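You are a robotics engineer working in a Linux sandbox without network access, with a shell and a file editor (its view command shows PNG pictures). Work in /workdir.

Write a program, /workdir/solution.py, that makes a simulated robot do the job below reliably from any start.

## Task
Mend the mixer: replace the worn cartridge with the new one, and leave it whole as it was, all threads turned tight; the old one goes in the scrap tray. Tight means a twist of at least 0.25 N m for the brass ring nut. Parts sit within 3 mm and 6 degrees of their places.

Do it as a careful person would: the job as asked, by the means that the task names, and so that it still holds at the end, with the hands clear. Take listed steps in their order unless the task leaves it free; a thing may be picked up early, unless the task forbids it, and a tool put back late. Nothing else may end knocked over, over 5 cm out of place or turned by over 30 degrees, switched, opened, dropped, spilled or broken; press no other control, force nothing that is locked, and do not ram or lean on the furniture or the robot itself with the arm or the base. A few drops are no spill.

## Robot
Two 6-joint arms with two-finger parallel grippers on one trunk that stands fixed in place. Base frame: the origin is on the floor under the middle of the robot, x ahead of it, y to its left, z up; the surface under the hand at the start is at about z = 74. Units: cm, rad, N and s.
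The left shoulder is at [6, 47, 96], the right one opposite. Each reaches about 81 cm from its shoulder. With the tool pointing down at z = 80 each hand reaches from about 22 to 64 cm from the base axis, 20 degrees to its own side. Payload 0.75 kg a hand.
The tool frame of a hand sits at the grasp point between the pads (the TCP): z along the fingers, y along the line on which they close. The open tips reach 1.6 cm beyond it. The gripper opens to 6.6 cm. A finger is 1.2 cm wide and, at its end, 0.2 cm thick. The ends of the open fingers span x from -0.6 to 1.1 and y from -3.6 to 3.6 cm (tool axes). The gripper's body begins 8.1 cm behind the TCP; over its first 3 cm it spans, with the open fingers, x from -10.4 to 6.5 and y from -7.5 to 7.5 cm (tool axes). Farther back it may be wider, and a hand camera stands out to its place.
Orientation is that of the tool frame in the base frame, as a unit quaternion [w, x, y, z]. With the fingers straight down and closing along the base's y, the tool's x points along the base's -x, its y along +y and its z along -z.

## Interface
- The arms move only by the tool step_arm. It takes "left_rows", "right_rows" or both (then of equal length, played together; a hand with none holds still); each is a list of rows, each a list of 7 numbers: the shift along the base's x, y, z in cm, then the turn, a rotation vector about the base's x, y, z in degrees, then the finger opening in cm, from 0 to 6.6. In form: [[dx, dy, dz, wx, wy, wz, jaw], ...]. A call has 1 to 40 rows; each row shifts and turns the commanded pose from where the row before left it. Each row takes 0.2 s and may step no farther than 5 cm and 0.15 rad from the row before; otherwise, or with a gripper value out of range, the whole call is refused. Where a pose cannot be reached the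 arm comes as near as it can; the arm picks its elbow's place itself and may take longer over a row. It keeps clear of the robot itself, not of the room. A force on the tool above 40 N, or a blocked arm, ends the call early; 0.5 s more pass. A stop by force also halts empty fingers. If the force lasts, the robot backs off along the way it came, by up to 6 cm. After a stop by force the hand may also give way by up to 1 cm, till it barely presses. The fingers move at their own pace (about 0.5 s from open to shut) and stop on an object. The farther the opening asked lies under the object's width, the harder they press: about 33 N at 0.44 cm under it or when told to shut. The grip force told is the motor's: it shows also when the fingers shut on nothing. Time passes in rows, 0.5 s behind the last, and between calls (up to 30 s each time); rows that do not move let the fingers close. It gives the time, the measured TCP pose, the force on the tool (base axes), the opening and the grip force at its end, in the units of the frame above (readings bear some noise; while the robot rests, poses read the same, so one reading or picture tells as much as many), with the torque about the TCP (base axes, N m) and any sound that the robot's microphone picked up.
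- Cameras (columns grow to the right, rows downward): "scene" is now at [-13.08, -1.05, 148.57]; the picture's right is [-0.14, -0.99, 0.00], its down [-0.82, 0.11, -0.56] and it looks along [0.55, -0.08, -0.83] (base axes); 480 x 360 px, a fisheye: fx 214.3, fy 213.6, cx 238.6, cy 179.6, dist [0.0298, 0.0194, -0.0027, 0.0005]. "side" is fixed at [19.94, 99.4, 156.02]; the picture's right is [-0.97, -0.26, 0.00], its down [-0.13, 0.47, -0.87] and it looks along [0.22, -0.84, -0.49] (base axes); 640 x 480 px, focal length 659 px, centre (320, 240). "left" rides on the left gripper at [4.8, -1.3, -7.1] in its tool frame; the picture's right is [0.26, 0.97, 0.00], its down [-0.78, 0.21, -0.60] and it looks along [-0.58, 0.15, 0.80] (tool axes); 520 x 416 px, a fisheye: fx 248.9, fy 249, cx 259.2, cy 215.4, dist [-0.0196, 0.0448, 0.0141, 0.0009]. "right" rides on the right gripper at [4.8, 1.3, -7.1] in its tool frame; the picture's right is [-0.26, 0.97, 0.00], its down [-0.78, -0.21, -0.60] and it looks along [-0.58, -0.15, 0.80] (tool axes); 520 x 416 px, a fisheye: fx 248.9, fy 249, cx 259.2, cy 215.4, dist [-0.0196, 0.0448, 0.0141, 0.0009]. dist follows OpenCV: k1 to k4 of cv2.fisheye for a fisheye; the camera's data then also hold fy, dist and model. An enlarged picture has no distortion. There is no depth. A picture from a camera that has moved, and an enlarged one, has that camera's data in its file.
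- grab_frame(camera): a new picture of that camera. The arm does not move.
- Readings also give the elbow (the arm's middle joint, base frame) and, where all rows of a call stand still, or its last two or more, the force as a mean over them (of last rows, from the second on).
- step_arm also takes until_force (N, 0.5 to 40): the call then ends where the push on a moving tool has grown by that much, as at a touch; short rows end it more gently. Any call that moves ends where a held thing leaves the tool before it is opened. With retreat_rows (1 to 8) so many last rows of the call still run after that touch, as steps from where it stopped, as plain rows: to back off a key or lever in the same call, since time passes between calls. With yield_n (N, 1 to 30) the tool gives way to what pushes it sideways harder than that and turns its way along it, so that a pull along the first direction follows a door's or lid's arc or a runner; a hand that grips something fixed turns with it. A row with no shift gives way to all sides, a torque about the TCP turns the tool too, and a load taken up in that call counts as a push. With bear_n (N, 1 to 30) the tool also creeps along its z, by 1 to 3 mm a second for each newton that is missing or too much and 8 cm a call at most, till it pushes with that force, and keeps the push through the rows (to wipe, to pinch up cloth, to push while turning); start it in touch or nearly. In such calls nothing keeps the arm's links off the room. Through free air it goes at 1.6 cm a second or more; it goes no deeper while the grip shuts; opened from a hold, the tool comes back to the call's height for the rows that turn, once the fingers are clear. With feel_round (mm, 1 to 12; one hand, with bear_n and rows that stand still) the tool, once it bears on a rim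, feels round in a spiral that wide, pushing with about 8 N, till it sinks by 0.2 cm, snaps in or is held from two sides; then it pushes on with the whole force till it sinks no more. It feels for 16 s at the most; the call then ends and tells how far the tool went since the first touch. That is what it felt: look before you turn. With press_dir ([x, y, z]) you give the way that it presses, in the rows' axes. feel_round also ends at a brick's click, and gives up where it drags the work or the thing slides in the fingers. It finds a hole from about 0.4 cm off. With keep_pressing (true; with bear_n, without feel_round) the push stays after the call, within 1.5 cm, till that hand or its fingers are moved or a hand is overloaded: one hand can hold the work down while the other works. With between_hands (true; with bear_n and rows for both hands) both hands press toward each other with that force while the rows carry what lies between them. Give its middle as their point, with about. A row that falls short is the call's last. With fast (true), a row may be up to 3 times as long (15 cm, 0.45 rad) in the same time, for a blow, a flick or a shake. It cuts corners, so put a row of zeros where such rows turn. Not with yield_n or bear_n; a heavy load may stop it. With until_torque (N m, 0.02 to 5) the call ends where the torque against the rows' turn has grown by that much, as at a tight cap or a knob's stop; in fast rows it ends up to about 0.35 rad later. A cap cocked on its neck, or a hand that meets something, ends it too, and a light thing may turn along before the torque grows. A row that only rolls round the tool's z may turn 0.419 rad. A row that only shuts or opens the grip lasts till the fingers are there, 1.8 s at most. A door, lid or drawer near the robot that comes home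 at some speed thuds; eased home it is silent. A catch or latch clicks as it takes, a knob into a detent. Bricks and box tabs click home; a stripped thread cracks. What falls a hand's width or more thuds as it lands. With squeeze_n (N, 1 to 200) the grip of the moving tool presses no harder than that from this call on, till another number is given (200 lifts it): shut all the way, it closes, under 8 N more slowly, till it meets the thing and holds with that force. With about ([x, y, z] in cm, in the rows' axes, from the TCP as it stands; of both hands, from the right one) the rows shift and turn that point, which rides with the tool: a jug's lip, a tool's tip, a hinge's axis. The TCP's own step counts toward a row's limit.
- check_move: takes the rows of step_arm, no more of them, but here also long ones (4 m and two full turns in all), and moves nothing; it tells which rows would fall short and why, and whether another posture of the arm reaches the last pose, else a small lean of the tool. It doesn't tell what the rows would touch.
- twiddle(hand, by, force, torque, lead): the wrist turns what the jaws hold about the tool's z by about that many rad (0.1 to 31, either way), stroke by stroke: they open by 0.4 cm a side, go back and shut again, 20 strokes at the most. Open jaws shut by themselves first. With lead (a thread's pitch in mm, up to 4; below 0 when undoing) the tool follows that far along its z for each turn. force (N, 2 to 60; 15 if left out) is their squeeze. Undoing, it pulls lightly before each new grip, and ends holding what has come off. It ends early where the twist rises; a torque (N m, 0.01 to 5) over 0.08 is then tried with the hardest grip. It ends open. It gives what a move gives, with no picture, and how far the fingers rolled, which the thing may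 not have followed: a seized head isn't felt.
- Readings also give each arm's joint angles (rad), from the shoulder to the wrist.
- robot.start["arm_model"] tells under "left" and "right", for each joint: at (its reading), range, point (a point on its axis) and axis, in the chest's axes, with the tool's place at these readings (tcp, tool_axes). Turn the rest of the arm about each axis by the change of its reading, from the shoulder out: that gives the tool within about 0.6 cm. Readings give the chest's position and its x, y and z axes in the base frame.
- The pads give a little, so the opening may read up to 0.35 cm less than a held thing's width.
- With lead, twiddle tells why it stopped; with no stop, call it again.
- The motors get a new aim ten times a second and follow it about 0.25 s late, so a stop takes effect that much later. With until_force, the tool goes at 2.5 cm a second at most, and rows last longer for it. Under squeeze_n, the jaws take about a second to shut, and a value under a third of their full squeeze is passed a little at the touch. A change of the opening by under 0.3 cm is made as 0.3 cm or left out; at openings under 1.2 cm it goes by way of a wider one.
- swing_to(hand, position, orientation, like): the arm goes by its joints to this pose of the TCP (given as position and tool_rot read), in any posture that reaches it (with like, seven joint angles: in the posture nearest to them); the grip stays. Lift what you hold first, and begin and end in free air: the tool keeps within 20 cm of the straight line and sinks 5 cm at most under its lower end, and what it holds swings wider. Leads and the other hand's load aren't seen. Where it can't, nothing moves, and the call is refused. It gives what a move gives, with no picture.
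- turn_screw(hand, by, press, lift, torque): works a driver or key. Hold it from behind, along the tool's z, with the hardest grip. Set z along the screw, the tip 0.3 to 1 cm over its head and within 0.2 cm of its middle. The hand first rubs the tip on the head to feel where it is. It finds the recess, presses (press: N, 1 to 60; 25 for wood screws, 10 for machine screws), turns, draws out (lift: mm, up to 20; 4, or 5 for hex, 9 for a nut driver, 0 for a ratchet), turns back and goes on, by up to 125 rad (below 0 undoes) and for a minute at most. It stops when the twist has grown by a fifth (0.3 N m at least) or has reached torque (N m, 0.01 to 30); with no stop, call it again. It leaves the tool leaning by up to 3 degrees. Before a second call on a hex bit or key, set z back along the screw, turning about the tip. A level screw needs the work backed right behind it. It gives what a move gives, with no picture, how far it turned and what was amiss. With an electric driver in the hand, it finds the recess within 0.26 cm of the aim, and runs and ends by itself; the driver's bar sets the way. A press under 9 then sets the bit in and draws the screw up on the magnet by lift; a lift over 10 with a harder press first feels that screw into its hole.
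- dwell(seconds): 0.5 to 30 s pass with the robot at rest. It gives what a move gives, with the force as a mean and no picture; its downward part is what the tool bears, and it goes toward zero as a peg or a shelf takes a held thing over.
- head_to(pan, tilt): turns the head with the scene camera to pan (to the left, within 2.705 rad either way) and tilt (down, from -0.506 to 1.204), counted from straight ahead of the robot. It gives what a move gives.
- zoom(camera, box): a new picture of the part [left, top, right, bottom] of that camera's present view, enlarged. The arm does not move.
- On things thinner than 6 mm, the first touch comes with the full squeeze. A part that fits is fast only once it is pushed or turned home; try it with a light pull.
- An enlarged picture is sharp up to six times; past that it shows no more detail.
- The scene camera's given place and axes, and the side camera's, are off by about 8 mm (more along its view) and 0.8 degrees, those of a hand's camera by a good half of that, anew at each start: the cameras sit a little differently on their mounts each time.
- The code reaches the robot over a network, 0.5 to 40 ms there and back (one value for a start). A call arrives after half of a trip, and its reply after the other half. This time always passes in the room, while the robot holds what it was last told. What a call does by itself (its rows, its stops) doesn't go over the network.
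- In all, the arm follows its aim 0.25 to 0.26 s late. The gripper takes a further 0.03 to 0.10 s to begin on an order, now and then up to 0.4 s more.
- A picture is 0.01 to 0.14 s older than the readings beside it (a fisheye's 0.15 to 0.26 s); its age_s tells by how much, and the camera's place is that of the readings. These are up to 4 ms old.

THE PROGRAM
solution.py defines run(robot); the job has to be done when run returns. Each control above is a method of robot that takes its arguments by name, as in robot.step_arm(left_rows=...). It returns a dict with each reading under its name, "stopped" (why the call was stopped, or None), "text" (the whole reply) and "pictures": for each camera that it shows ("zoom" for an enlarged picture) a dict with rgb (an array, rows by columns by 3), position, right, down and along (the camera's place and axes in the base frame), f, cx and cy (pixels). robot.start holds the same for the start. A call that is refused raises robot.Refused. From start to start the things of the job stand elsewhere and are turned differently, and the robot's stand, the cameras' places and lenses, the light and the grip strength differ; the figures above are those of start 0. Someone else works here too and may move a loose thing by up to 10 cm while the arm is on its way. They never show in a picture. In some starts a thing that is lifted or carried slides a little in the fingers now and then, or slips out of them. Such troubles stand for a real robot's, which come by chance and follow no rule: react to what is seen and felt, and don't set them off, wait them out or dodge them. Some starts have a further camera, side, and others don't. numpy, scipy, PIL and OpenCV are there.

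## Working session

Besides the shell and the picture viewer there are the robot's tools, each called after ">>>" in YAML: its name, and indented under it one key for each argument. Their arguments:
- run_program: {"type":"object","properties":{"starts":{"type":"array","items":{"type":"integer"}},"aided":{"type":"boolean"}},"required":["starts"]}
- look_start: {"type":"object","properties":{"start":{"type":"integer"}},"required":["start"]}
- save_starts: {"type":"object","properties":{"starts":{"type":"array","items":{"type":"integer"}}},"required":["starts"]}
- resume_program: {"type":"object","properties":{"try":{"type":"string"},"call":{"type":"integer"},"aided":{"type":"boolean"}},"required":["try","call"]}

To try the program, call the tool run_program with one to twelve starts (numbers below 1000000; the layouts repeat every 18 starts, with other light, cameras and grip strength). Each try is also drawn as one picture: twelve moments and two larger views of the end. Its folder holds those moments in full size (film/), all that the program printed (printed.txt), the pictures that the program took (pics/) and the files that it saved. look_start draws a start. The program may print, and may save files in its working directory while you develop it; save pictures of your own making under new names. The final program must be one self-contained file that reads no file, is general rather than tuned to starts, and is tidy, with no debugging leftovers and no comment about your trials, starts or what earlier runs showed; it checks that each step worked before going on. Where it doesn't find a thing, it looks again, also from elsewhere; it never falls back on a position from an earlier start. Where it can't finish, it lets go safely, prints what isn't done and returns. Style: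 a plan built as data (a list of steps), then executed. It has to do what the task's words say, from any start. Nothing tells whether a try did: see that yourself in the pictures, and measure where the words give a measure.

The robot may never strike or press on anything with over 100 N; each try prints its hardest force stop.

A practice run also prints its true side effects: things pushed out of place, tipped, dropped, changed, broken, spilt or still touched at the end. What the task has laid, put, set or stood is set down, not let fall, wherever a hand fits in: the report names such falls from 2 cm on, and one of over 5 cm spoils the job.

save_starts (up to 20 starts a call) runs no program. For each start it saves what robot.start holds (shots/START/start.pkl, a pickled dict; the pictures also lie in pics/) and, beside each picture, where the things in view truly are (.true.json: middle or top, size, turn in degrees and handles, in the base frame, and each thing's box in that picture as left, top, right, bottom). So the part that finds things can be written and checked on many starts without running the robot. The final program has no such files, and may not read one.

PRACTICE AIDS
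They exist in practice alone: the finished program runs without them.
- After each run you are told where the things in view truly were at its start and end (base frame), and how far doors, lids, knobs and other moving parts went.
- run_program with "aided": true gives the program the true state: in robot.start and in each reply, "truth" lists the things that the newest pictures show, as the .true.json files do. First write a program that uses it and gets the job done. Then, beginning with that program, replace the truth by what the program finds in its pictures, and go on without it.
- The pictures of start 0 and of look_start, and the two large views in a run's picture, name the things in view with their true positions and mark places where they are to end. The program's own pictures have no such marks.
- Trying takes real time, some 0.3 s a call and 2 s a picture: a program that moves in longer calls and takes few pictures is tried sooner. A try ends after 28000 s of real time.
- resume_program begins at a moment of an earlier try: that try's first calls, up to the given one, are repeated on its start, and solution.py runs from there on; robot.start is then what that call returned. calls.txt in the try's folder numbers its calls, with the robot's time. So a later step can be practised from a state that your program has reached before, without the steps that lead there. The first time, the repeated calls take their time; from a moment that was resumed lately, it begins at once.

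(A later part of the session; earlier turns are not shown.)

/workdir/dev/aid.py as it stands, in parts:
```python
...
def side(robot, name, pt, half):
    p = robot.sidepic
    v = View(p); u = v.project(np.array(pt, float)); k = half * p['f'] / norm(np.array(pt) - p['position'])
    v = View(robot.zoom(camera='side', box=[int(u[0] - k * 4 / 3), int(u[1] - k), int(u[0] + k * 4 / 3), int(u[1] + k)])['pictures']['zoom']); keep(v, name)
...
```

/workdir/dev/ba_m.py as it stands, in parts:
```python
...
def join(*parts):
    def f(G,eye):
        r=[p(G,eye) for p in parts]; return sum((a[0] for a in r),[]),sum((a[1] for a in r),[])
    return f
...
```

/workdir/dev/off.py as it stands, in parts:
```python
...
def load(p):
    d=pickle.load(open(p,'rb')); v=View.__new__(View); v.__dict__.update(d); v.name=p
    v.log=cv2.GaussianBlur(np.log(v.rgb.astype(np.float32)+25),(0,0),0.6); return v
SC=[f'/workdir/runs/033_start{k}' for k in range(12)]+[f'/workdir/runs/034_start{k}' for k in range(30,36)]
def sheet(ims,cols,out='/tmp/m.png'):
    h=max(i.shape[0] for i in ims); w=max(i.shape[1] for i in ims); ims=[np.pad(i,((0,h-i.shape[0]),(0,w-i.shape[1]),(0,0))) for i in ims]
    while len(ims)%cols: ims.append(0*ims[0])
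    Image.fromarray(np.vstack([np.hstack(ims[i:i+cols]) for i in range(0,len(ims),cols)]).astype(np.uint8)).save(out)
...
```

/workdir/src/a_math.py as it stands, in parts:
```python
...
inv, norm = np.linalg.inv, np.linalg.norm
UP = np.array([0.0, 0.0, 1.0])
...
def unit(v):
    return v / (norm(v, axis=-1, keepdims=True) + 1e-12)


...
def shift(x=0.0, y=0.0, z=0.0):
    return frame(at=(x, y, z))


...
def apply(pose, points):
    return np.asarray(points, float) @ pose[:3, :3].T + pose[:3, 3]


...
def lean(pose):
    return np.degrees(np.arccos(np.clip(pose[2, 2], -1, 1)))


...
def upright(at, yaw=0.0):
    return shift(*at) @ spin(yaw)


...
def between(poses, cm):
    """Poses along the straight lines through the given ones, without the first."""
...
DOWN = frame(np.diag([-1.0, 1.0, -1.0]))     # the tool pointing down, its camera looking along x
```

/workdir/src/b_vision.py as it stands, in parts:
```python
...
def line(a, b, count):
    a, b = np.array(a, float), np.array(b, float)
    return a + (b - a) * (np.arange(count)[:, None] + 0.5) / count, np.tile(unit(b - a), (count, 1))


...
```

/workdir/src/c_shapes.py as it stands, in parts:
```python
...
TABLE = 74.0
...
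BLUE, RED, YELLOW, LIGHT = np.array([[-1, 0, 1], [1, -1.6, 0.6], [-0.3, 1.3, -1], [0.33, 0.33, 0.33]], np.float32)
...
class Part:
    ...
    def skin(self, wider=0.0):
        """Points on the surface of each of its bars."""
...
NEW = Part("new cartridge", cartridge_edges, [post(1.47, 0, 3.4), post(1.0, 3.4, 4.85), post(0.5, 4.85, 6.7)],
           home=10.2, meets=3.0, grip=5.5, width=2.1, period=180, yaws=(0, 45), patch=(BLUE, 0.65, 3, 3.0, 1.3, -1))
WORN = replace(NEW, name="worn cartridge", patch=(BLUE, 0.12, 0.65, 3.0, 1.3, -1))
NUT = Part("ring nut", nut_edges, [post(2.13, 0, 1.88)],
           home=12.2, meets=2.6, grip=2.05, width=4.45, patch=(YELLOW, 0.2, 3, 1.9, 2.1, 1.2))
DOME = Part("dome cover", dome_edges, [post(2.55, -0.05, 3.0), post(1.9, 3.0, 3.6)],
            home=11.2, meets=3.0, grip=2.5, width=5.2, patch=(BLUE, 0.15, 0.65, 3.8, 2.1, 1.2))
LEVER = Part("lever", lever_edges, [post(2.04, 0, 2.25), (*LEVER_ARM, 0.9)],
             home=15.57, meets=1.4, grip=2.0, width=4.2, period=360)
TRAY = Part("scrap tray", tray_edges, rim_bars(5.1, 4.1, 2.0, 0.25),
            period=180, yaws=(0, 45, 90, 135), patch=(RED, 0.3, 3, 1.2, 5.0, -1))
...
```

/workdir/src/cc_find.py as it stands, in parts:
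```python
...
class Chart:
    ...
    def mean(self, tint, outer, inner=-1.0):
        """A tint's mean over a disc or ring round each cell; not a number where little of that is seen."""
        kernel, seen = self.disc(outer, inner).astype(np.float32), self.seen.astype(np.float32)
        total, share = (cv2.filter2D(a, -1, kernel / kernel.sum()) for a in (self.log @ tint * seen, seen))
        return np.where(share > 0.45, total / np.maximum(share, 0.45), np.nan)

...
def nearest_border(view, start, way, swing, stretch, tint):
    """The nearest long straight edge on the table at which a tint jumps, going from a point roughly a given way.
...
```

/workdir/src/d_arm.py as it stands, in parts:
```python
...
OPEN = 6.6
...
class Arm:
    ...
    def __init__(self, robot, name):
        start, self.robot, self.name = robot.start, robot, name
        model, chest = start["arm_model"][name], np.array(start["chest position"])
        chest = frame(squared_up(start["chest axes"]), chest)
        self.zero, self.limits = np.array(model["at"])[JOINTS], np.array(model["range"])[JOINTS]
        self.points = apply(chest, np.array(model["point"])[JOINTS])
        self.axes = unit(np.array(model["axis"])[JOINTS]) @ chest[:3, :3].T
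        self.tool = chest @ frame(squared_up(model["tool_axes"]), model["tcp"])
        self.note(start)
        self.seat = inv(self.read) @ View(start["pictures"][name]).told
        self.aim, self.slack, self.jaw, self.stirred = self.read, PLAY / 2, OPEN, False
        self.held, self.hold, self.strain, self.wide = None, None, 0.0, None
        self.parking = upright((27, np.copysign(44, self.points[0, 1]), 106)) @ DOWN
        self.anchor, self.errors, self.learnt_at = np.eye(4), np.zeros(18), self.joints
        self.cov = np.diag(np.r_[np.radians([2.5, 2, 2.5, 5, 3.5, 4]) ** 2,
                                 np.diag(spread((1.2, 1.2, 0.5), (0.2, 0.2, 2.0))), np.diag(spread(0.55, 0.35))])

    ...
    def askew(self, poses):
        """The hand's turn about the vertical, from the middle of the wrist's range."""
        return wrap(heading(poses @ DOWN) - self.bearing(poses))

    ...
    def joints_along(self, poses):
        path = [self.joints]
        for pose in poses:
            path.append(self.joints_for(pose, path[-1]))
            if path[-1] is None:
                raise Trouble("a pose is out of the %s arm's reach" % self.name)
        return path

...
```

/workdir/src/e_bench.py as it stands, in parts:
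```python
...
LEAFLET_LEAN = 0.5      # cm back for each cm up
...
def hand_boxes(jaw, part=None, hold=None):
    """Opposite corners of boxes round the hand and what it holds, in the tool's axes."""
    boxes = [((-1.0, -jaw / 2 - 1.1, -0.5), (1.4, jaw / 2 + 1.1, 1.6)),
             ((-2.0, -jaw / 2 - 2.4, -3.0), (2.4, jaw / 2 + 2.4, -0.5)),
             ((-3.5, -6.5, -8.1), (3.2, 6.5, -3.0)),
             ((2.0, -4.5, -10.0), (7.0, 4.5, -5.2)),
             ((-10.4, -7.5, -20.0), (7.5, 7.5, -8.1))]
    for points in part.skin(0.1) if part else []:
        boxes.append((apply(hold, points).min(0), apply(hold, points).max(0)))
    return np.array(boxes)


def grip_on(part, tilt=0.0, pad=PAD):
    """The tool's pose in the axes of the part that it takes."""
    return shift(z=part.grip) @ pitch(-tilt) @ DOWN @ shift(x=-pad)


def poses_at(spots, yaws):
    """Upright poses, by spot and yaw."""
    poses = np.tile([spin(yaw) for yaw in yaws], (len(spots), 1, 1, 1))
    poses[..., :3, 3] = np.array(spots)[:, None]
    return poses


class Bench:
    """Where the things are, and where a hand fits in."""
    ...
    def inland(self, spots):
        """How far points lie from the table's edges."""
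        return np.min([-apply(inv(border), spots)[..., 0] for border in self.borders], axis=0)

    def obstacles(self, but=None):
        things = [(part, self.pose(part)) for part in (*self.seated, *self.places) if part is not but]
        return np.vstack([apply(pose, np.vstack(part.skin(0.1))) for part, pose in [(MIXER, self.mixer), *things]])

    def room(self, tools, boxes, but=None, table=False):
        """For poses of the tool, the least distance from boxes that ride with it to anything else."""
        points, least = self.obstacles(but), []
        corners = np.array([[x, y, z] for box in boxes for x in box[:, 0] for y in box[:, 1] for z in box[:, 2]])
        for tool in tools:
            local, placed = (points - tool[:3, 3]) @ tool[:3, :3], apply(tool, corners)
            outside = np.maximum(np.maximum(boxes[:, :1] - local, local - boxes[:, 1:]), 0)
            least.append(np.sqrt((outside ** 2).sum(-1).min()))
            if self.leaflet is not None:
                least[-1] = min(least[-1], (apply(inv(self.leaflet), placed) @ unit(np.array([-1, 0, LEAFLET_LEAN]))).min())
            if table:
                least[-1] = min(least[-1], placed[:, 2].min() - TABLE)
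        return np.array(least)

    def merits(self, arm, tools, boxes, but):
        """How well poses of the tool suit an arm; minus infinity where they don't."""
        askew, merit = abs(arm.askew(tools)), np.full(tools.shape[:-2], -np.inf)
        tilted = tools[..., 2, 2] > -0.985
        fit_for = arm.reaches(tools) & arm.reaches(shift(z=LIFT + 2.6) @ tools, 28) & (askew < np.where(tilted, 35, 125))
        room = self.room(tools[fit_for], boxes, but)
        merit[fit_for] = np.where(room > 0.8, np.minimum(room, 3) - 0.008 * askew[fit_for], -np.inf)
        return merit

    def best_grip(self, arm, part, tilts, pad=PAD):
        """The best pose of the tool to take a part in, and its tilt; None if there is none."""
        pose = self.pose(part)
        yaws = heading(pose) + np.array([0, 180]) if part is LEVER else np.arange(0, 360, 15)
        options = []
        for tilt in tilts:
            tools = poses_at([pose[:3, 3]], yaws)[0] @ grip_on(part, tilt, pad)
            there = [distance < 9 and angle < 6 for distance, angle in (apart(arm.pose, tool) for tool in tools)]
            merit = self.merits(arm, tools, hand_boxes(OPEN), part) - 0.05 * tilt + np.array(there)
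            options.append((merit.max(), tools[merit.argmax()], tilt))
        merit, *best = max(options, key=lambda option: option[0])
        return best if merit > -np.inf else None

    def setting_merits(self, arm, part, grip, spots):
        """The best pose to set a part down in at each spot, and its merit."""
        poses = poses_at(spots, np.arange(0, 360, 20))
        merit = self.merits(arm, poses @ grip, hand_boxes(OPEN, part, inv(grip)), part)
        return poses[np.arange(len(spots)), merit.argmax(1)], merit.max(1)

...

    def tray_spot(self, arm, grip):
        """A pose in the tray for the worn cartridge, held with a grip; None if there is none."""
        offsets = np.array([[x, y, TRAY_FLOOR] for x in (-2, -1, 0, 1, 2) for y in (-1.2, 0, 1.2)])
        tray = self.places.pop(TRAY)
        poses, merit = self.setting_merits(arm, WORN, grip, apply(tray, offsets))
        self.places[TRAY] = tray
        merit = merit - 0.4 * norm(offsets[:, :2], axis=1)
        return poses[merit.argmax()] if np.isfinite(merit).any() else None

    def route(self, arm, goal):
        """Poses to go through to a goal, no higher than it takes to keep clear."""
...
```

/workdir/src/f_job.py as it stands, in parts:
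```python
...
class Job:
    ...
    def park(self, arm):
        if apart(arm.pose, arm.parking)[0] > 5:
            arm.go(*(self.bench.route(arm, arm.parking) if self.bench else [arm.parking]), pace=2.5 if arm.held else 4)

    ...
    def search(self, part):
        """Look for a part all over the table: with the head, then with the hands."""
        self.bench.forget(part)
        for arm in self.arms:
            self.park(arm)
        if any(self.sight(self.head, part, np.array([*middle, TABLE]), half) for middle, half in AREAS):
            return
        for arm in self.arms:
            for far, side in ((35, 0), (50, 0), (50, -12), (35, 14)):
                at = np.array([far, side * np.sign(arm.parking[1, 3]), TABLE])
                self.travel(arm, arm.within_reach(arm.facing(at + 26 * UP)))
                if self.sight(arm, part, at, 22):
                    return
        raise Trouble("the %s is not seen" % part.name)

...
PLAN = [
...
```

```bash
                  *(z + thing.skin()[-1][:, 2].max() for thing, z in self.bench.seated.items() if thing is not part), 0)
        return self.bench.mixer @ shift(z=top + 2)

    def take_out(self, part):
        """Draw a part straight up out of the mixer."""
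        arm = self.main
        if part is NUT:
            self.unscrew()
        self.take(arm, part)
        self.bench.forget(part)
        self.rise(arm, (self.clear_of_mixer(part) - arm.pose @ arm.hold)[2, 3], pace=0.5)
        arm.measure_hold(arm.look())

    def set_down(self, arm, pose):
        """Stand the held part in a pose on the table or in the tray."""
        part = arm.held
        self.travel(arm, shift(z=3.2) @ pose @ inv(arm.hold))
        arm.measure_hold(arm.look())
        tool = pose @ inv(arm.hold)
        arm.settle(shift(z=0.8) @ tool, tip=part.grip, within=0.25, tries=3)
        arm.lower_to(tool, 0.1)
        while arm.strain < 0.25 and (tool - arm.pose)[2, 3] < 0.6:
            arm.lower(0.25)
        self.bench.places[part] = upright([*(arm.pose @ arm.hold)[:2, 3], TABLE], heading(pose))
        self.let_go(arm)

    def set_aside(self, arm, taker=None, tilts=(0,)):
        part = arm.held
        pose = self.bench.best_spot(arm, part, inv(arm.hold), taker, tilts)
        if pose is None:
            raise Trouble("there is no room on the table for the %s" % part.name)
        self.set_down(arm, pose)
        if not self.sight(arm, part):
            self.search(part)

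    def fetch(self, taker, part, tilts):
        """Get a part into the taker's hand, by way of the table if the taker cannot have it as it is."""
        for arm in self.arms:
            if arm.held is part:
                self.set_aside(arm, taker, tilts)
        self.locate(part)
        if self.bench.best_grip(taker, part, tilts) is None:
            for tilt, arm in ((tilt, arm) for tilt in TILTS for arm in self.arms):
                if (self.bench.best_grip(arm, part, [tilt]) is not None
                        and self.bench.best_spot(arm, part, grip_on(part, tilt), taker, tilts) is not None):
                    self.pick_up(arm, part, [tilt])
                    self.set_aside(arm, taker, tilts)
                    break
        self.pick_up(taker, part, tilts)

    # -- the nut

    def unscrew(self):
        arm = self.main
        self.reach_for(arm, NUT, pad=0)
        for _ in range(5):
            arm.roll(-STROKE - arm.askew(arm.pose))
            arm.shut_on(NUT)
            arm.roll(2 * STROKE)
            arm.grip(6.0)
        arm.roll(-STROKE)
        self.bench.seated[NUT] = NUT.home + THREAD
        self.let_go(arm)

    def screw_home(self):
        arm, turned = self.main, 0.0
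        self.reach_for(arm, NUT, pad=0)
        for stroke in range(8):
            arm.roll(STROKE - arm.askew(arm.pose))
            arm.shut_on(NUT)
            if stroke < 2:
                arm.lower(0.3)
            stopped = arm.roll(-2 * STROKE, 10, until_torque=0.3)["stopped"]
            turned += STROKE - arm.askew(arm.pose)
            if stopped and self.tighten():
                self.bench.seated[NUT] = NUT.home
                arm.grip(6.0)
                return arm.roll(-arm.askew(arm.pose))
            arm.grip(6.0)
        raise Trouble("the ring nut does not come tight")

    def tighten(self):
        arm = self.main
        for _ in range(20):
            arm.roll(-1.5)
            if arm.torque[2] > TIGHT:
                return True
        return False

    # -- fitting

    def enter(self, part):
        """Lead the held part onto the mixer till it has passed where they meet. Gives the tool's pose for home."""
        arm = self.main
        yaws = np.arange(0, 360, part.period or 10)
        yaw = min(yaws, key=lambda yaw: abs(arm.askew(self.bench.mixer @ spin(yaw) @ inv(arm.hold))))
        self.travel(arm, arm.within_reach(self.clear_of_mixer(part) @ spin(yaw) @ inv(arm.hold)))
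        for _ in range(10):
            arm.measure_hold(self.sight_mixer(arm))
            home = self.bench.mixer @ shift(z=part.home) @ spin(yaw) @ inv(arm.hold)
            ready = shift(z=part.meets + 0.45) @ home
            if not arm.is_at(ready, part.grip, 0.07):
                arm.settle(ready, tip=part.grip)
                continue
            arm.lower_to(shift(z=part.meets) @ home, 0.7)
            if (arm.pose - home)[2, 3] < part.meets - 0.3:
                return home
            arm.ease()
            self.rise(arm, 1.5)
        raise Trouble("the %s does not go onto the mixer" % part.name)

    def push_in(self, home):
        """Lower the cartridge to its seat, feeling for the notches if the lugs miss them."""
        arm = self.main
        arm.lower_to(home, 0.3)
        for degrees in (3, -6, 9, -12, 6):
            if (arm.pose - home)[2, 3] < 0.22:
                return
            arm.roll(degrees, 1.5)
        if (arm.pose - home)[2, 3] > 0.22:
            raise Trouble("the cartridge's lugs do not go into the notches")

    def snap_on(self, home):
        arm = self.main
        reply = arm.lower_to(home, 0.3)
        while "snap" not in reply["text"]:
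            if arm.force[2] > 34 or arm.strain > 3.5 or (home - arm.pose)[2, 3] > 0.6:
                raise Trouble("the %s does not snap home" % arm.held.name)
            reply = arm.lower(0.4)

    def check_seat(self, part):
        arm, home = self.main, self.bench.mixer @ shift(z=part.home)
        view = self.sight_mixer(arm, part)
        rough = fit(view, inv(view.pose) @ home, spread((0.06, 0.06, 0.3), (1, 1, 4 if part.period else 0.1)), part.shape)
        close, found = closer(arm, view, part, rough)
        off = inv(home) @ close.pose @ found.pose
        if found.share < 0.3 or norm(off[:3, 3]) > 0.25 or abs(heading(off)) > 5:
            raise Trouble("the %s does not sit in its place" % part.name)

    # -- the plan's steps

    def take_off(self, part):
        if part in self.bench.seated:
            self.take_out(part)
        if self.main.held is part:
            self.set_aside(self.main)
        self.locate(part)

    def scrap(self, part):
        if part in self.bench.seated:
            self.take_out(part)
        self.locate(TRAY)
        arm = next((arm for arm in self.arms if arm.held is part), None)
        if arm is None or self.bench.tray_spot(arm, inv(arm.hold)) is None:
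            able = {arm: [tilt for tilt in TILTS if self.bench.tray_spot(arm, grip_on(part, tilt)) is not None]
                    for arm in self.arms}
            arm = min(self.arms, key=lambda arm: min(able[arm], default=90))
            if not able[arm]:
                raise Trouble("no hand reaches the scrap tray")
            self.fetch(arm, part, able[arm])
        for _ in range(4):
            pose = self.bench.tray_spot(arm, inv(arm.hold))
            if pose is None:
                raise Trouble("the %s hand does not reach the scrap tray" % arm.name)
            tray = self.bench.places[TRAY]
            self.travel(arm, arm.within_reach(shift(z=6) @ pose @ inv(arm.hold)))
            if not self.sight(arm, TRAY):
                self.search(TRAY)
            elif apart(tray, self.bench.places[TRAY])[0] < 0.7:
                return self.set_down(arm, pose)
        raise Trouble("the scrap tray does not stay in one place")

    def put_on(self, part):
        arm = self.main
        if part in self.bench.seated:
            self.take_out(part)
        if arm.held is not part:
            self.fetch(arm, part, (0,))
        home = self.enter(part)
        if part is NEW:
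            self.push_in(home)
        elif part is NUT:
            arm.lower_to(shift(z=THREAD) @ home, 0.2)
        else:
            self.snap_on(home)
        self.bench.seated[part] = part.home + THREAD * (part is NUT)
        self.let_go(arm)
        if part is NUT:
            self.screw_home()
            self.let_go(arm)
        self.check_seat(part)

    def withdraw(self):
        for arm in self.arms:
            if arm.held:
                self.set_aside(arm)
            self.park(arm)

    def recover(self):
        """After a step has failed: take the hands straight up, out of whatever they are at."""
        for arm in self.arms:
            if self.bench and apart(arm.pose, arm.parking)[0] > 5:
                arm.ease()
                if not arm.held:
                    arm.grip(OPEN)
                self.rise(arm, 5)


PLAN = [
    ("find the mixer", Job.survey),
    ("find the new cartridge", Job.locate, NEW),
    ("find the scrap tray", Job.locate, TRAY),
    ("calibrate the hands", Job.calibrate),
    ("take the lever off", Job.take_off, LEVER),
    ("take the dome cover off", Job.take_off, DOME),
    ("take the ring nut off", Job.take_off, NUT),
    ("put the worn cartridge in the scrap tray", Job.scrap, WORN),
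    ("put the new cartridge in", Job.put_on, NEW),
    ("screw the ring nut on", Job.put_on, NUT),
    ("press the dome cover on", Job.put_on, DOME),
    ("press the lever on", Job.put_on, LEVER),
    ("take the hands away", Job.withdraw),
]
TRIES = 4


def attempt(job, name, step, *things):
    for _ in range(TRIES):
        try:
            step(job, *things)
            return True
        except (Trouble, job.robot.Refused) as trouble:
            print("%s: %s" % (name, trouble))
        try:
            job.recover()
        except (Trouble, job.robot.Refused) as trouble:
            print("backing off: %s" % trouble)
    return False


def run(robot):
    job = Job(robot)
    for done, step in enumerate(PLAN):
        if not attempt(job, *step):
            attempt(job, *PLAN[-1])
            print("Not done:", "; ".join(name for name, *_ in PLAN[done:-1] or PLAN[-1:]))
            return
    print("The mixer is mended.")
E
./build.sh; wc -l solution.py
```

```text
1537 solution.py
```

```bash
cd /workdir && wc -l src/*.py && cat > dev/dry.py <<'E'
exec(open('/workdir/dev/off.py').read())
LAY={0:((42,-17),(54.9,-2.7),(35.1,-5.5)),1:((37,-7),(39.6,12.3),(44.2,25.9)),2:((42,-7),(37.5,15.6),(51.9,14.5)),3:((47,-12),(39.1,6.5),(55.6,17.9)),4:((42,-12),(33.8,0),(48.1,7.8)),5:((37,-7),(32,11.2),(45.5,16.5)),6:((47,-22),(56.8,-3.6),(45.5,9.1)),7:((42,-17),(28.6,-12.2),(33.5,-1.4)),8:((42,-12),(52,5.7),(39.8,26.1)),9:((47,-17),(47.6,-2.9),(51.5,9.3)),10:((42,-7),(30.4,-2.9),(33.8,15.6)),11:((37,-12),(27.2,.8),(38.4,26.7)),12:((42,-22),(50,-7),(35.3,11.3)),13:((42,-12),(34.7,1.6),(32.7,18.7)),14:((42,-22),(35.8,-7.9),(34.2,3.1)),15:((47,-17),(47.9,7.1),(51.9,19.5)),16:((47,-17),(52.3,-4.3),(52.3,10.7)),17:((42,-12),(29,-8.5),(43.9,7.4))}
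class R: Refused=KeyError
class DArm(Arm):
    def go(s,*poses,pace=0,jaw=None):
        p=np.array(s.joints_along(between([s.pose,*poses],2.5))); s.joints=p[-1]; J.q3=min(J.q3,np.degrees(p[:,2].min()))
        if (p<s.limits[:,0]+.05).any() or (p>s.limits[:,1]-.05).any(): J.out.append('LIMIT!')
    def settle(s,pose,**k): s.go(pose)
    def lower(s,cm): s.go(shift(z=-cm)@s.pose); return {'text':'snap'}
    def grip(s,jaw):
        s.gap=jaw
        if jaw>0: s.held=None
    def shut_on(s,p): s.gap=p.width
    def look(s): return True
    def measure_hold(s,v): pass
class DJob(Job):
    def sight(s,*a): return True
    def sight_mixer(s,*a): return True
    def unscrew(s): pass
    def screw_home(s): pass
    def check_seat(s,p): pass
    def travel(s,arm,goal):
        st=arm.pose; r=s.bench.route(arm,goal); s.room=min(s.room,s.bench.room(between([st,*r],1),hand_boxes(arm.gap if arm.held else OPEN,arm.held,arm.hold),table=True).min())
        if arm.held: s.top=max(s.top,max((p@arm.hold)[2,3] for p in r)-74)
        Job.travel(s,arm,goal)
    def set_down(s,arm,pose):
        p=arm.held; t=pose@inv(arm.hold); s.out.append(f'{arm.name[0]}:{p.name[:4]}({pose[0,3]:.0f},{pose[1,3]:.0f}) t{lean(t@DOWN):.0f} r{s.bench.room([t],hand_boxes(OPEN,p,arm.hold),p)[0]:.1f}')
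        s.marks.append((p,pose,t,arm.name)); Job.set_down(s,arm,pose)
    def take(s,arm,part,tilts=(0,)):
        Job.take(s,arm,part,tilts)
        if part not in s.bench.seated:
            r=s.bench.room([arm.pose],hand_boxes(OPEN),part)[0]
            if r<2: s.out.append(f'(take {part.name[:4]} r{r:.1f})')
ims=[]; rng=np.random.default_rng(int(sys.argv[1]) if len(sys.argv)>1 else 0); move=float(sys.argv[2]) if len(sys.argv)>2 else 0
for d in SC:
    k=int(d.split('start')[-1])%18; m,c,t=LAY[k]; t0=time.time()
    r=R(); r.start=pickle.load(open(f'/workdir/shots/{k}/start.pkl','rb'))
    J=DJob.__new__(DJob); J.robot=r; J.arms=[DArm(r,n) for n in('right','left')]; J.bench=None; J.out=[]; J.marks=[]; J.q3=99; J.room=9; J.top=0; J.main=J.arms[0]
    for a in J.arms: J.park(a)
    v=load(d+'/all.pkl'); at=np.array([*m,74.])
    front=nearest_border(v,at,180,4,(-35,35),-LIGHT/.2); sides=[nearest_border(v,at,w,4,(-15,15),-LIGHT/.2) for w in(-90,90)]; lf=nearest_border(v,at+[-3,25,0],0,24,(-25,25),BLUE/.09)
    B=J.bench=Bench(upright(at,-35),[e for e in(front,*sides,lf) if e is not None],lf)
    B.places[NEW]=upright((*c,74),rng.uniform(0,180)); B.places[TRAY]=upright((*t,74),v.truth.get('scrap tray',{'yaw':0})['yaw'])
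    if move:
        p=[NEW,TRAY][rng.integers(2)]
        for _ in range(200):
            a=rng.uniform(0,6.3); q=shift(move*np.cos(a),move*np.sin(a))@B.places[p]; rad=2.5 if p is NEW else 7
            if B.inland(q[:3,3])>rad and norm(B.obstacles(p)[:,:2]-q[:2,3],axis=1).min()>rad: B.places[p]=q; break
        J.out.append(f'[{p.name[:4]}->{q[0,3]:.0f},{q[1,3]:.0f}]')
    new0=B.places[NEW]; ob=B.obstacles()
    try:
        for name,f,*a in PLAN[4:]: getattr(J,f.__name__)(*a)
    except Trouble as e: J.out.append(f'FAIL {name}: {e}')
    print(k,f'{time.time()-t0:.0f}s q3 {J.q3:.0f} room {J.room:.1f} top {J.top:.0f}',' '.join(J.out),flush=True)
    im=np.full((260,330,3),255,np.uint8); P=lambda p:(int(165-4*(p[1]+3)),int(260-4*(p[0]-12)))
    for b in B.borders: cv2.line(im,P(apply(b,(0,-80,0))),P(apply(b,(0,80,0))),(0,0,0),1)
    for p in ob: cv2.circle(im,P(p),1,(120,120,120),-1)
    for p,pose,tl,n in J.marks:
        for q in apply(pose,np.vstack(p.skin())): cv2.circle(im,P(q),1,{LEVER:(0,0,0),DOME:(0,160,160),NUT:(220,170,0),NEW:(0,0,255),WORN:(200,0,200)}[p],-1)
        cv2.line(im,P(apply(tl,(0,-4,0))),P(apply(tl,(0,4,0))),(0,200,0) if n=='right' else (255,0,0),1)
    cv2.putText(im,str(k),(5,20),0,.6,(0,0,0)); ims.append(im)
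sheet(ims,5)
E
python3 dev/dry.py
```

```text
  120 src/a_math.py
  249 src/b_vision.py
  166 src/c_shapes.py
  117 src/cc_find.py
  321 src/d_arm.py
  141 src/e_bench.py
  423 src/f_job.py
 1537 total
0 0s q3 46 room 9.0 top 0 FAIL take the lever off: the right hand cannot get at the lever
1 0s q3 75 room 9.0 top 0 FAIL take the lever off: the right hand cannot get at the lever
2 0s q3 53 room 9.0 top 0 FAIL take the lever off: the right hand cannot get at the lever
3 0s q3 60 room 9.0 top 0 FAIL take the lever off: the right hand cannot get at the lever
4 0s q3 60 room 9.0 top 0 FAIL take the lever off: the right hand cannot get at the lever
5 0s q3 72 room 9.0 top 0 FAIL take the lever off: the right hand cannot get at the lever
6 0s q3 16 room 9.0 top 0 FAIL take the lever off: the right hand cannot get at the lever
7 0s q3 30 room 9.0 top 0 FAIL take the lever off: the right hand cannot get at the lever
8 0s q3 61 room 9.0 top 0 FAIL take the lever off: the right hand cannot get at the lever
9 0s q3 63 room 9.0 top 0 FAIL take the lever off: the right hand cannot get at the lever
10 0s q3 64 room 9.0 top 0 FAIL take the lever off: the right hand cannot get at the lever
11 0s q3 56 room 9.0 top 0 FAIL take the lever off: the right hand cannot get at the lever
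12 0s q3 49 room 9.0 top 0 FAIL take the lever off: the right hand cannot get at the lever
13 0s q3 64 room 9.0 top 0 FAIL take the lever off: the right hand cannot get at the lever
14 0s q3 82 room 9.0 top 0 FAIL take the lever off: the right hand cannot get at the lever
15 0s q3 48 room 9.0 top 0 FAIL take the lever off: the right hand cannot get at the lever
16 0s q3 61 room 9.0 top 0 FAIL take the lever off: the right hand cannot get at the lever
17 0s q3 55 room 9.0 top 0 FAIL take the lever off: the right hand cannot get at the lever
```

```bash
cd /workdir && python3 - <<'E'
s=open('src/e_bench.py').read()
a=s.index('    boxes = [((-1.0'); b=s.index('    for points in part.skin(0.1) if')
s=s[:a]+'''    boxes = [((2.0, -4.5, -10.0), (7.0, 4.5, -5.2)), ((-10.4, -7.5, -20.0), (7.5, 7.5, -8.1))]
    for back, front, thick, low, high in ((-1.0, 1.4, 1.1, -0.5, 1.6), (-2.0, 2.4, 2.4, -3.0, -0.5), (-3.5, 3.2, 3.2, -8.1, -3.0)):
        boxes += [((back, y, low), (front, y + thick, high)) for y in (jaw / 2, -jaw / 2 - thick)]
'''+s[b:]
s=s.replace('''        options = []
        for tilt in tilts:''','''        boxes, options = hand_boxes(OPEN)[:2 if part in self.seated else None], []
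        for tilt in tilts:''').replace("self.merits(arm, tools, hand_boxes(OPEN), part) - 0.05","self.merits(arm, tools, boxes, part) - 0.05")
open('src/e_bench.py','w').write(s)
E
python3 dev/dry.py
```

```text
0 8s q3 29 room 2.1 top 21 r:leve(32,6) t0 r3.3 r:dome(28,-28) t0 r3.8 r:ring(28,-17) t0 r1.2 r:worn(35,-6) t0 r2.1 FAIL put the new cartridge in: the right hand cannot get at the new cartridge
1 20s q3 28 room 1.9 top 21 r:leve(28,8) t0 r3.4 LIMIT! LIMIT! LIMIT! LIMIT! LIMIT! LIMIT! r:dome(26,-20) t0 r3.8 r:ring(25,-2) t0 r2.9 r:worn(34,5) t0 r2.3 l:worn(44,26) t15 r1.3 l:new (34,5) t0 r1.7 LIMIT! LIMIT!
2 21s q3 28 room 1.9 top 21 r:leve(32,6) t0 r3.2 LIMIT! LIMIT! LIMIT! LIMIT! LIMIT! r:dome(30,-19) t0 r3.6 r:ring(28,-6) t0 r2.9 r:worn(32,0) t0 r2.2 l:worn(52,14) t0 r1.7 l:new (32,0) t0 r2.1 LIMIT! LIMIT!
3 12s q3 37 room 1.5 top 21 r:leve(35,-26) t0 r3.1 r:dome(36,-2) t0 r3.2 r:ring(35,-14) t0 r0.9 FAIL put the worn cartridge in the scrap tray: there is no room on the table for the worn cartridge
4 20s q3 29 room 1.9 top 21 r:leve(28,-10) t0 r2.8 r:dome(28,-22) t0 r3.8 r:ring(30,8) t0 r2.9 LIMIT! LIMIT! LIMIT! LIMIT! LIMIT! r:worn(30,-4) t0 r2.3 l:worn(48,8) t0 r2.0 LIMIT! LIMIT!
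5 5s q3 35 room 2.0 top 21 r:leve(28,4) t0 r2.0 r:dome(26,-19) t0 r2.6 FAIL take the ring nut off: there is no room on the table for the ring nut
6 19s q3 16 room 1.9 top 21 r:leve(38,-8) t0 r3.4 r:dome(35,-34) t0 r3.7 r:ring(50,-8) t0 r2.0 r:worn(35,4) t0 r2.9 l:worn(46,9) t0 r1.6 r:new (35,-16) t28 r2.8
7 5s q3 30 room 2.1 top 21 r:leve(30,-29) t0 r2.2 r:dome(45,-4) t0 r0.9 FAIL take the ring nut off: there is no room on the table for the ring nut
8 28s q3 28 room 1.9 top 21 r:leve(32,6) t0 r6.6 r:dome(32,-4) t0 r3.0 r:ring(28,-22) t0 r3.8 r:worn(39,2) t0 r2.8 l:worn(40,26) t0 r1.6 l:new (39,2) t15 r2.7
9 22s q3 28 room 1.9 top 21 r:leve(36,-6) t0 r3.0 r:dome(35,-29) t0 r3.7 r:ring(34,-17) t0 r2.8 r:worn(35,4) t0 r3.5 l:worn(52,9) t0 r1.7 r:new (34,6) t15 r3.2
10 8s q3 28 room 2.1 top 21 r:leve(28,-18) t0 r2.5 r:dome(34,5) t0 r1.9 LIMIT! LIMIT! LIMIT! LIMIT! FAIL take the ring nut off: there is no room on the table for the ring nut
11 24s q3 29 room 1.9 top 21 r:leve(37,3) t0 r2.4 r:dome(28,-26) t0 r2.9 r:ring(37,-27) t0 r1.4 r:worn(28,8) t0 r3.2 l:worn(38,27) t0 r1.7 (take ring r1.8)
12 24s q3 28 room 1.9 top 21 r:leve(32,-12) t0 r3.0 r:dome(56,-14) t0 r1.7 LIMIT! LIMIT! LIMIT! LIMIT! r:ring(30,-32) t0 r2.6 r:worn(40,0) t0 r3.2 l:worn(35,11) t0 r1.8 r:new (45,-6) t15 r3.1 LIMIT! LIMIT!
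13 16s q3 31 room 1.9 top 21 r:leve(30,-8) t0 r2.6 r:dome(28,-22) t0 r3.8 r:ring(28,4) t0 r3.0 r:worn(30,-2) t0 r1.8 l:worn(33,19) t0 r1.6
14 16s q3 28 room 1.9 top 21 r:leve(30,-18) t0 r2.8 r:dome(28,-32) t0 r3.4 r:ring(45,-6) t0 r1.9 r:worn(34,3) t0 r1.8
15 20s q3 28 room 1.9 top 21 r:leve(38,-6) t0 r3.0 r:dome(36,-30) t0 r3.7 r:ring(42,-0) t0 r2.3 LIMIT! LIMIT! LIMIT! LIMIT! LIMIT! r:worn(35,-14) t0 r1.9 l:worn(52,20) t28 r1.4 r:new (35,-14) t28 r2.0 (take new  r2.0) LIMIT! LIMIT!
16 19s q3 28 room 1.9 top 21 r:leve(36,-6) t0 r3.0 r:dome(35,-29) t0 r3.7 r:ring(34,-17) t0 r2.8 r:worn(35,4) t0 r3.5 l:worn(52,11) t0 r2.1 (take new  r1.9) r:new (34,4) t15 r2.5
17 16s q3 30 room 1.9 top 21 r:leve(32,6) t0 r3.0 r:dome(28,-22) t0 r3.8 r:ring(34,-2) t0 r1.1 r:worn(28,-3) t0 r2.0 l:worn(44,7) t0 r1.9 (take ring r1.1)
```

View /tmp/m.png

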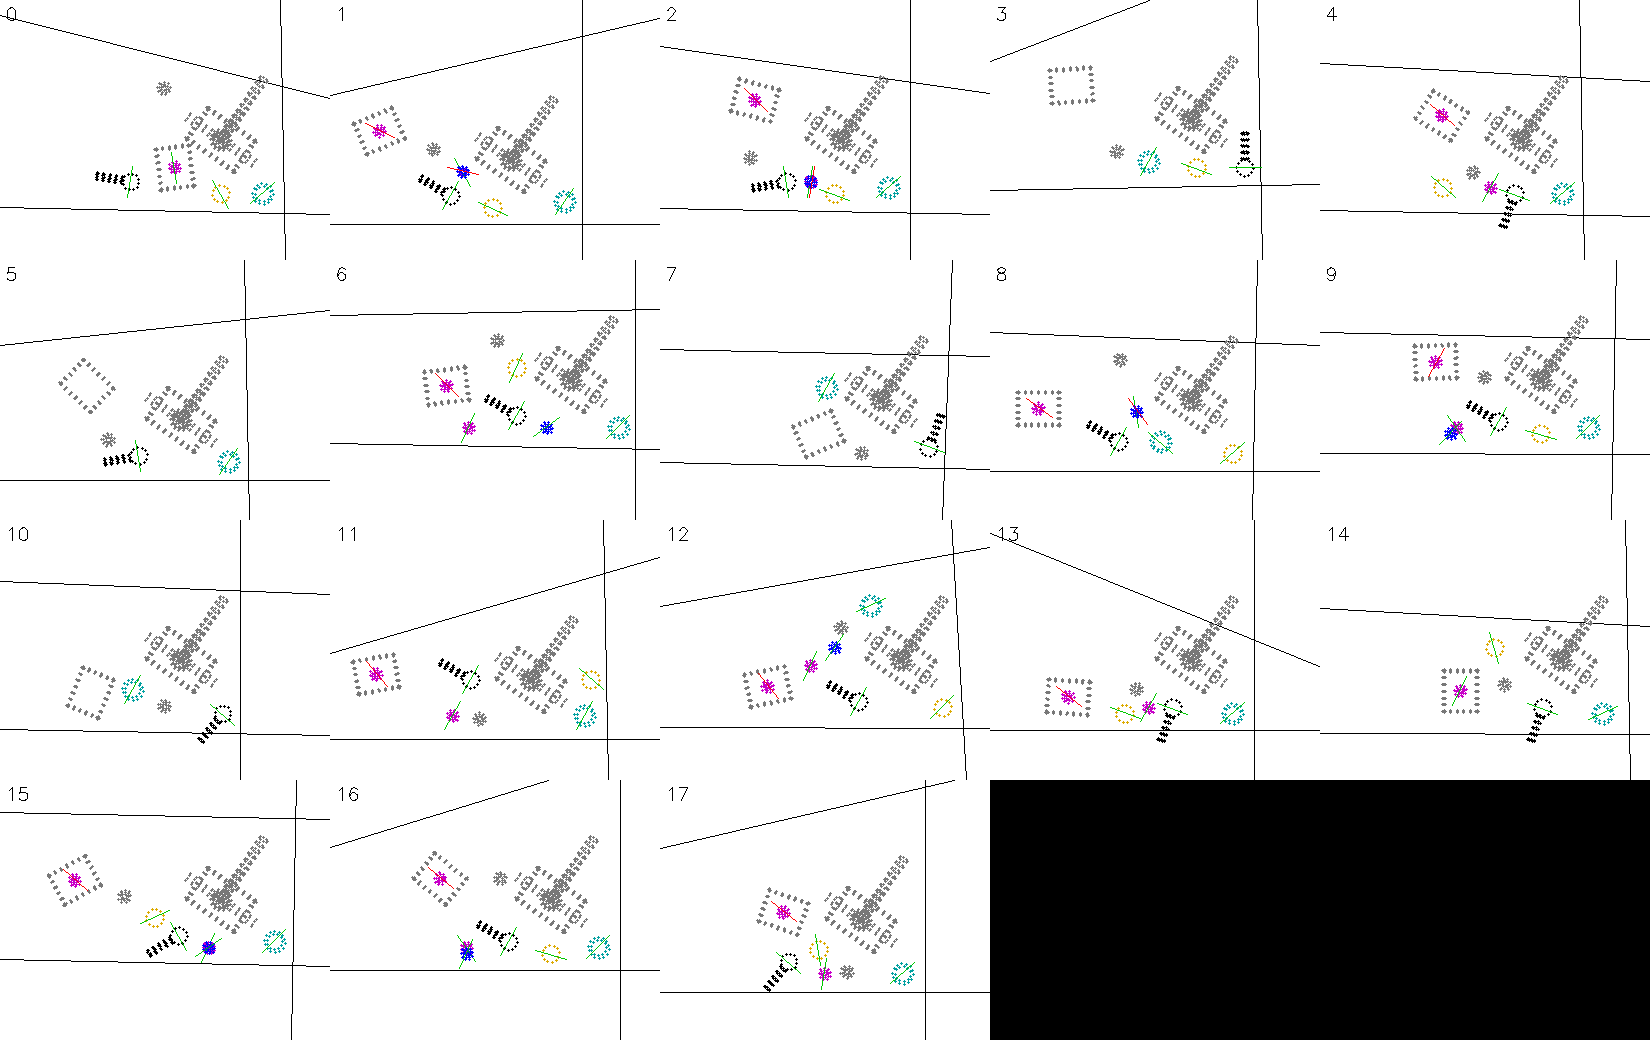

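```bash
cd /workdir && python3 - <<'E'
s=open('src/e_bench.py').read()
a=s.index('    def setting_merits'); b=s.index('    def tray_spot')
s=s[:a]+'''    def setting_merits(self, arm, part, grip, spots, pull=0.0):
        """The best pose to set a part down in at each spot, and its merit; pull draws it to the arm's own side."""
        poses = poses_at(spots, np.arange(0, 360, 15))
        merit = self.merits(arm, poses @ grip, hand_boxes(OPEN, part, inv(grip)), part)
        merit += pull * arm.side * (poses @ np.r_[part.skin()[-1].mean(0), 1])[..., 1]
        return poses[np.arange(len(spots)), merit.argmax(1)], merit.max(1)

    def best_spot(self, arm, part, grip, taker=None, tilts=(0,)):
        """A free pose on the table for a part held with a grip, where the taker can get it; None if there is none."""
        steps = np.arange(-28, 28.1, 1.2)
        spots = self.mixer[:3, 3] + [[x, y, 0] for x in steps for y in steps if 10 < np.hypot(x, y) < 28]
        inland = self.inland(spots)
        free = norm(spots[:, None, :2] - self.obstacles(part)[:, :2], axis=-1).min(1)
        merit = 0.8 * np.minimum(inland, 5.5) + 0.5 * np.minimum(free, 5.5)
        keep = (inland > 3.5) & (free > 3.5)
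        poses, own = self.setting_merits(arm, part, grip, spots[keep], 0.0 if taker else 0.13)
        merit = merit[keep] + own
        if taker:
            merit += np.max([self.setting_merits(taker, part, grip_on(part, tilt), spots[keep])[1] - 0.05 * tilt
                             for tilt in tilts], axis=0)
        return poses[merit.argmax()] if np.isfinite(merit).any() else None

'''+s[b:]
s=s.replace("np.minimum(room, 3) - 0.008 * askew[fit_for]","1.5 * np.minimum(room, 2.3) - 0.006 * askew[fit_for]")
s=s.replace('''        for tool in tools:
            local, placed = (points - tool[:3, 3]) @ tool[:3, :3], apply(tool, corners)
            outside = np.maximum(np.maximum(boxes[:, :1] - local, local - boxes[:, 1:]), 0)
            least.append(np.sqrt((outside ** 2).sum(-1).min()))
            if self.leaflet is not None:
                least[-1] = min(least[-1], (apply(inv(self.leaflet), placed) @ unit(np.array([-1, 0, LEAFLET_LEAN]))).min())
            if table:
                least[-1] = min(least[-1], placed[:, 2].min() - TABLE)
        return np.array(least)
''','''        planes = [np.r_[UP, -TABLE] if table else [0, 0, 0, 9]]
        if self.leaflet is not None:
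            planes.append(unit(np.array([-1, 0, LEAFLET_LEAN, 0])) @ inv(self.leaflet))
        for tool in tools:
            local = (points - tool[:3, 3]) @ tool[:3, :3]
            local = local[((local > corners.min(0)[:3] - 4) & (local < corners.max(0)[:3] + 4)).all(1)]
            outside = np.maximum(np.maximum(boxes[:, :1] - local, local - boxes[:, 1:]), 0)
            least.append(min(np.sqrt((outside ** 2).sum(-1).min(initial=16)), (planes @ tool @ corners.T).min()))
        return np.array(least)
''').replace("[[x, y, z] for box in boxes","[[x, y, z, 1] for box in boxes")
open('src/e_bench.py','w').write(s)
s=open('src/d_arm.py').read()
s=s.replace('''        self.parking = upright((27, np.copysign(44, self.points[0, 1]), 106)) @ DOWN
''','''        self.side = np.sign(self.points[0, 1])
        self.parking = upright((27, 44 * self.side, 106)) @ DOWN
''')
open('src/d_arm.py','w').write(s)
s=open('src/f_job.py').read().replace("side * np.sign(arm.parking[1, 3])","side * arm.side")
open('src/f_job.py','w').write(s)
s=open('dev/dry.py').read().replace("J.out.append('LIMIT!')","J.out.append('L%s'%np.degrees(p[((p<s.limits[:,0]+.05)|(p>s.limits[:,1]-.05)).any(1)][-1]).round())")
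open('dev/dry.py','w').write(s)
E
python3 dev/dry.py | cut -c1-330
```

```text
0 10s q3 28 room 1.7 top 21 r:leve(28,-28) t0 r2.5 r:dome(30,-19) t0 r1.9 r:ring(31,4) t0 r3.4 r:worn(35,-6) t0 r1.6 r:new (45,-3) t28 r1.2 (take dome r1.7)
1 15s q3 34 room 1.8 top 21 r:leve(26,-21) t0 r2.4 r:dome(38,-21) t0 r1.6 r:ring(27,3) t0 r2.5 r:worn(25,-4) t0 r2.4 l:worn(44,26) t0 r1.6 l:new (25,-4) t0 r2.2 (take dome r1.2)
2 13s q3 29 room 1.9 top 21 r:leve(30,-18) t0 r2.2 r:dome(30,-6) t0 r2.3 r:ring(31,2) t0 r2.7 r:worn(37,3) t0 r2.0 l:worn(52,14) t15 r1.6 l:new (37,3) t0 r1.3
3 14s q3 30 room 1.9 top 21 r:leve(36,-24) t0 r2.0 r:dome(36,-4) t0 r2.4 r:ring(35,-15) t0 r1.6 r:worn(35,3) t0 r1.9 (take worn r2.0) l:worn(56,18) t0 r1.7 l:new (36,3) t0 r2.5 (take ring r1.4)
4 10s q3 29 room 1.9 top 21 r:leve(28,-22) t0 r2.1 r:dome(30,-11) t0 r2.3 r:ring(30,6) t0 r2.5 r:worn(30,-4) t0 r2.3 l:worn(48,8) t0 r2.0
5 15s q3 29 room 1.7 top 21 r:leve(26,-19) t0 r2.0 r:dome(28,5) t0 r2.5 r:ring(26,-5) t0 r1.3 r:worn(26,-13) t0 r1.1 (take worn r1.0) l:worn(46,16) t15 r1.7 r:new (26,-13) t15 r1.5 (take new  r1.6) (take ring r1.4)
6 13s q3 16 room 1.9 top 21 r:leve(35,-33) t0 r2.2 r:dome(36,-14) t0 r2.4 r:ring(41,-7) t0 r2.7 r:worn(36,0) t0 r3.0 l:worn(46,9) t0 r1.6 r:new (37,0) t28 r2.6
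7 10s q3 28 room 1.9 top 21 r:leve(30,-28) t0 r2.2 r:dome(44,-2) t0 r1.8 L[50. 67. 35.  0. 78. 15.] L[50. 67. 35.  0. 78. 15.] r:ring(30,8) t0 r1.5 L[ 67.  67.  33.   0.  80. 121.] L[ 67.  68.  33.   0.  79. 121.] L[ 67.  68.  33.   0.  79. 121.] L[ 67.  69.  33.   0.  79. 121.] L[ 67.  69.  33.   0.  78. 121.] L[ 67.  69.  33. 
8 13s q3 28 room 1.9 top 21 r:leve(30,-23) t0 r2.2 r:dome(30,-11) t0 r2.3 r:ring(30,-3) t0 r2.8 r:worn(31,6) t0 r4.0 l:worn(40,26) t0 r1.7 l:new (37,3) t15 r3.4
9 15s q3 30 room 1.8 top 21 r:leve(35,-29) t0 r2.5 r:dome(48,-31) t0 r1.6 r:ring(35,-10) t0 r2.4 r:worn(35,-1) t0 r4.0 l:worn(52,9) t0 r1.7 r:new (37,1) t15 r4.0 (take dome r1.2)
10 12s q3 28 room 1.9 top 21 r:leve(28,-17) t0 r2.1 r:dome(30,7) t0 r2.0 r:ring(37,3) t0 r1.3 L[ 59.  67.  36.  -0.  77. -66.] L[ 59.  67.  36.  -0.  77. -66.] r:worn(28,-10) t0 r1.7 (take worn r1.2) l:worn(34,16) t15 r1.6 (take ring r1.5)
11 15s q3 29 room 1.9 top 21 r:leve(28,-26) t0 r2.1 r:dome(39,-27) t0 r2.0 r:ring(39,2) t0 r2.8 L[ 56.  67.  35.  -0.  78. -24.] L[ 56.  67.  35.  -0.  78. -24.] L[ 56.  68.  35.  -0.  78. -24.] L[ 56.  68.  35.  -0.  77. -24.] L[ 56.  68.  35.  -0.  77. -24.] r:worn(32,6) t0 r2.5 l:worn(38,27) t0 r1.6 L[ 56.  67.  35.  -0.  78.
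12 17s q3 30 room 1.9 top 21 r:leve(30,-33) t0 r2.2 r:dome(31,-14) t0 r2.4 r:ring(56,-15) t0 r2.2 L[32. 68. 33.  0. 79. 27.] L[32. 68. 33.  0. 79. 27.] L[32. 68. 33.  0. 78. 27.] L[32. 69. 33.  0. 78. 27.] L[32. 69. 33.  0. 78. 27.] r:worn(31,-1) t0 r4.0 l:worn(35,11) t0 r1.7 r:new (36,-3) t15 r4.0 L[32. 68. 33.  0. 79. 17.] L[3
13 10s q3 29 room 1.9 top 21 r:leve(30,-23) t0 r2.2 r:dome(30,-11) t0 r2.3 r:ring(31,-4) t0 r2.0 r:worn(30,7) t0 r2.6 l:worn(33,19) t0 r1.6
14 8s q3 28 room 1.9 top 21 r:leve(30,-33) t0 r2.2 r:dome(30,-21) t0 r2.3 r:ring(31,-13) t0 r2.4 r:worn(34,3) t0 r1.8
15 17s q3 30 room 1.8 top 21 r:leve(37,-29) t0 r2.3 r:dome(48,-31) t0 r1.6 r:ring(37,-7) t0 r2.5 r:worn(41,1) t0 r4.0 l:worn(52,20) t0 r1.7 l:new (37,2) t0 r4.0 (take dome r1.2)
16 15s q3 28 room 1.9 top 21 r:leve(35,-29) t0 r2.5 r:dome(36,-9) t0 r2.4 r:ring(45,-31) t0 r1.4 r:worn(41,-1) t0 r4.0 l:worn(52,11) t0 r2.0 (take new  r1.9) r:new (39,1) t15 r4.0 (take ring r1.3)
17 14s q3 29 room 1.9 top 21 r:leve(30,-23) t0 r2.2 r:dome(32,1) t0 r2.6 r:ring(28,8) t0 r2.7 L[ 68.  68.  32.  -0.  80. -27.] L[ 68.  69.  32.  -0.  79. -27.] L[ 68.  69.  32.  -0.  79. -27.] L[ 68.  69.  32.  -0.  79. -27.] L[ 68.  69.  32.  -0.  79. -27.] L[ 68.  67.  32.  -0.  81. -27.] r:worn(38,-0) t0 r1.5 (take worn r1.5)
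```

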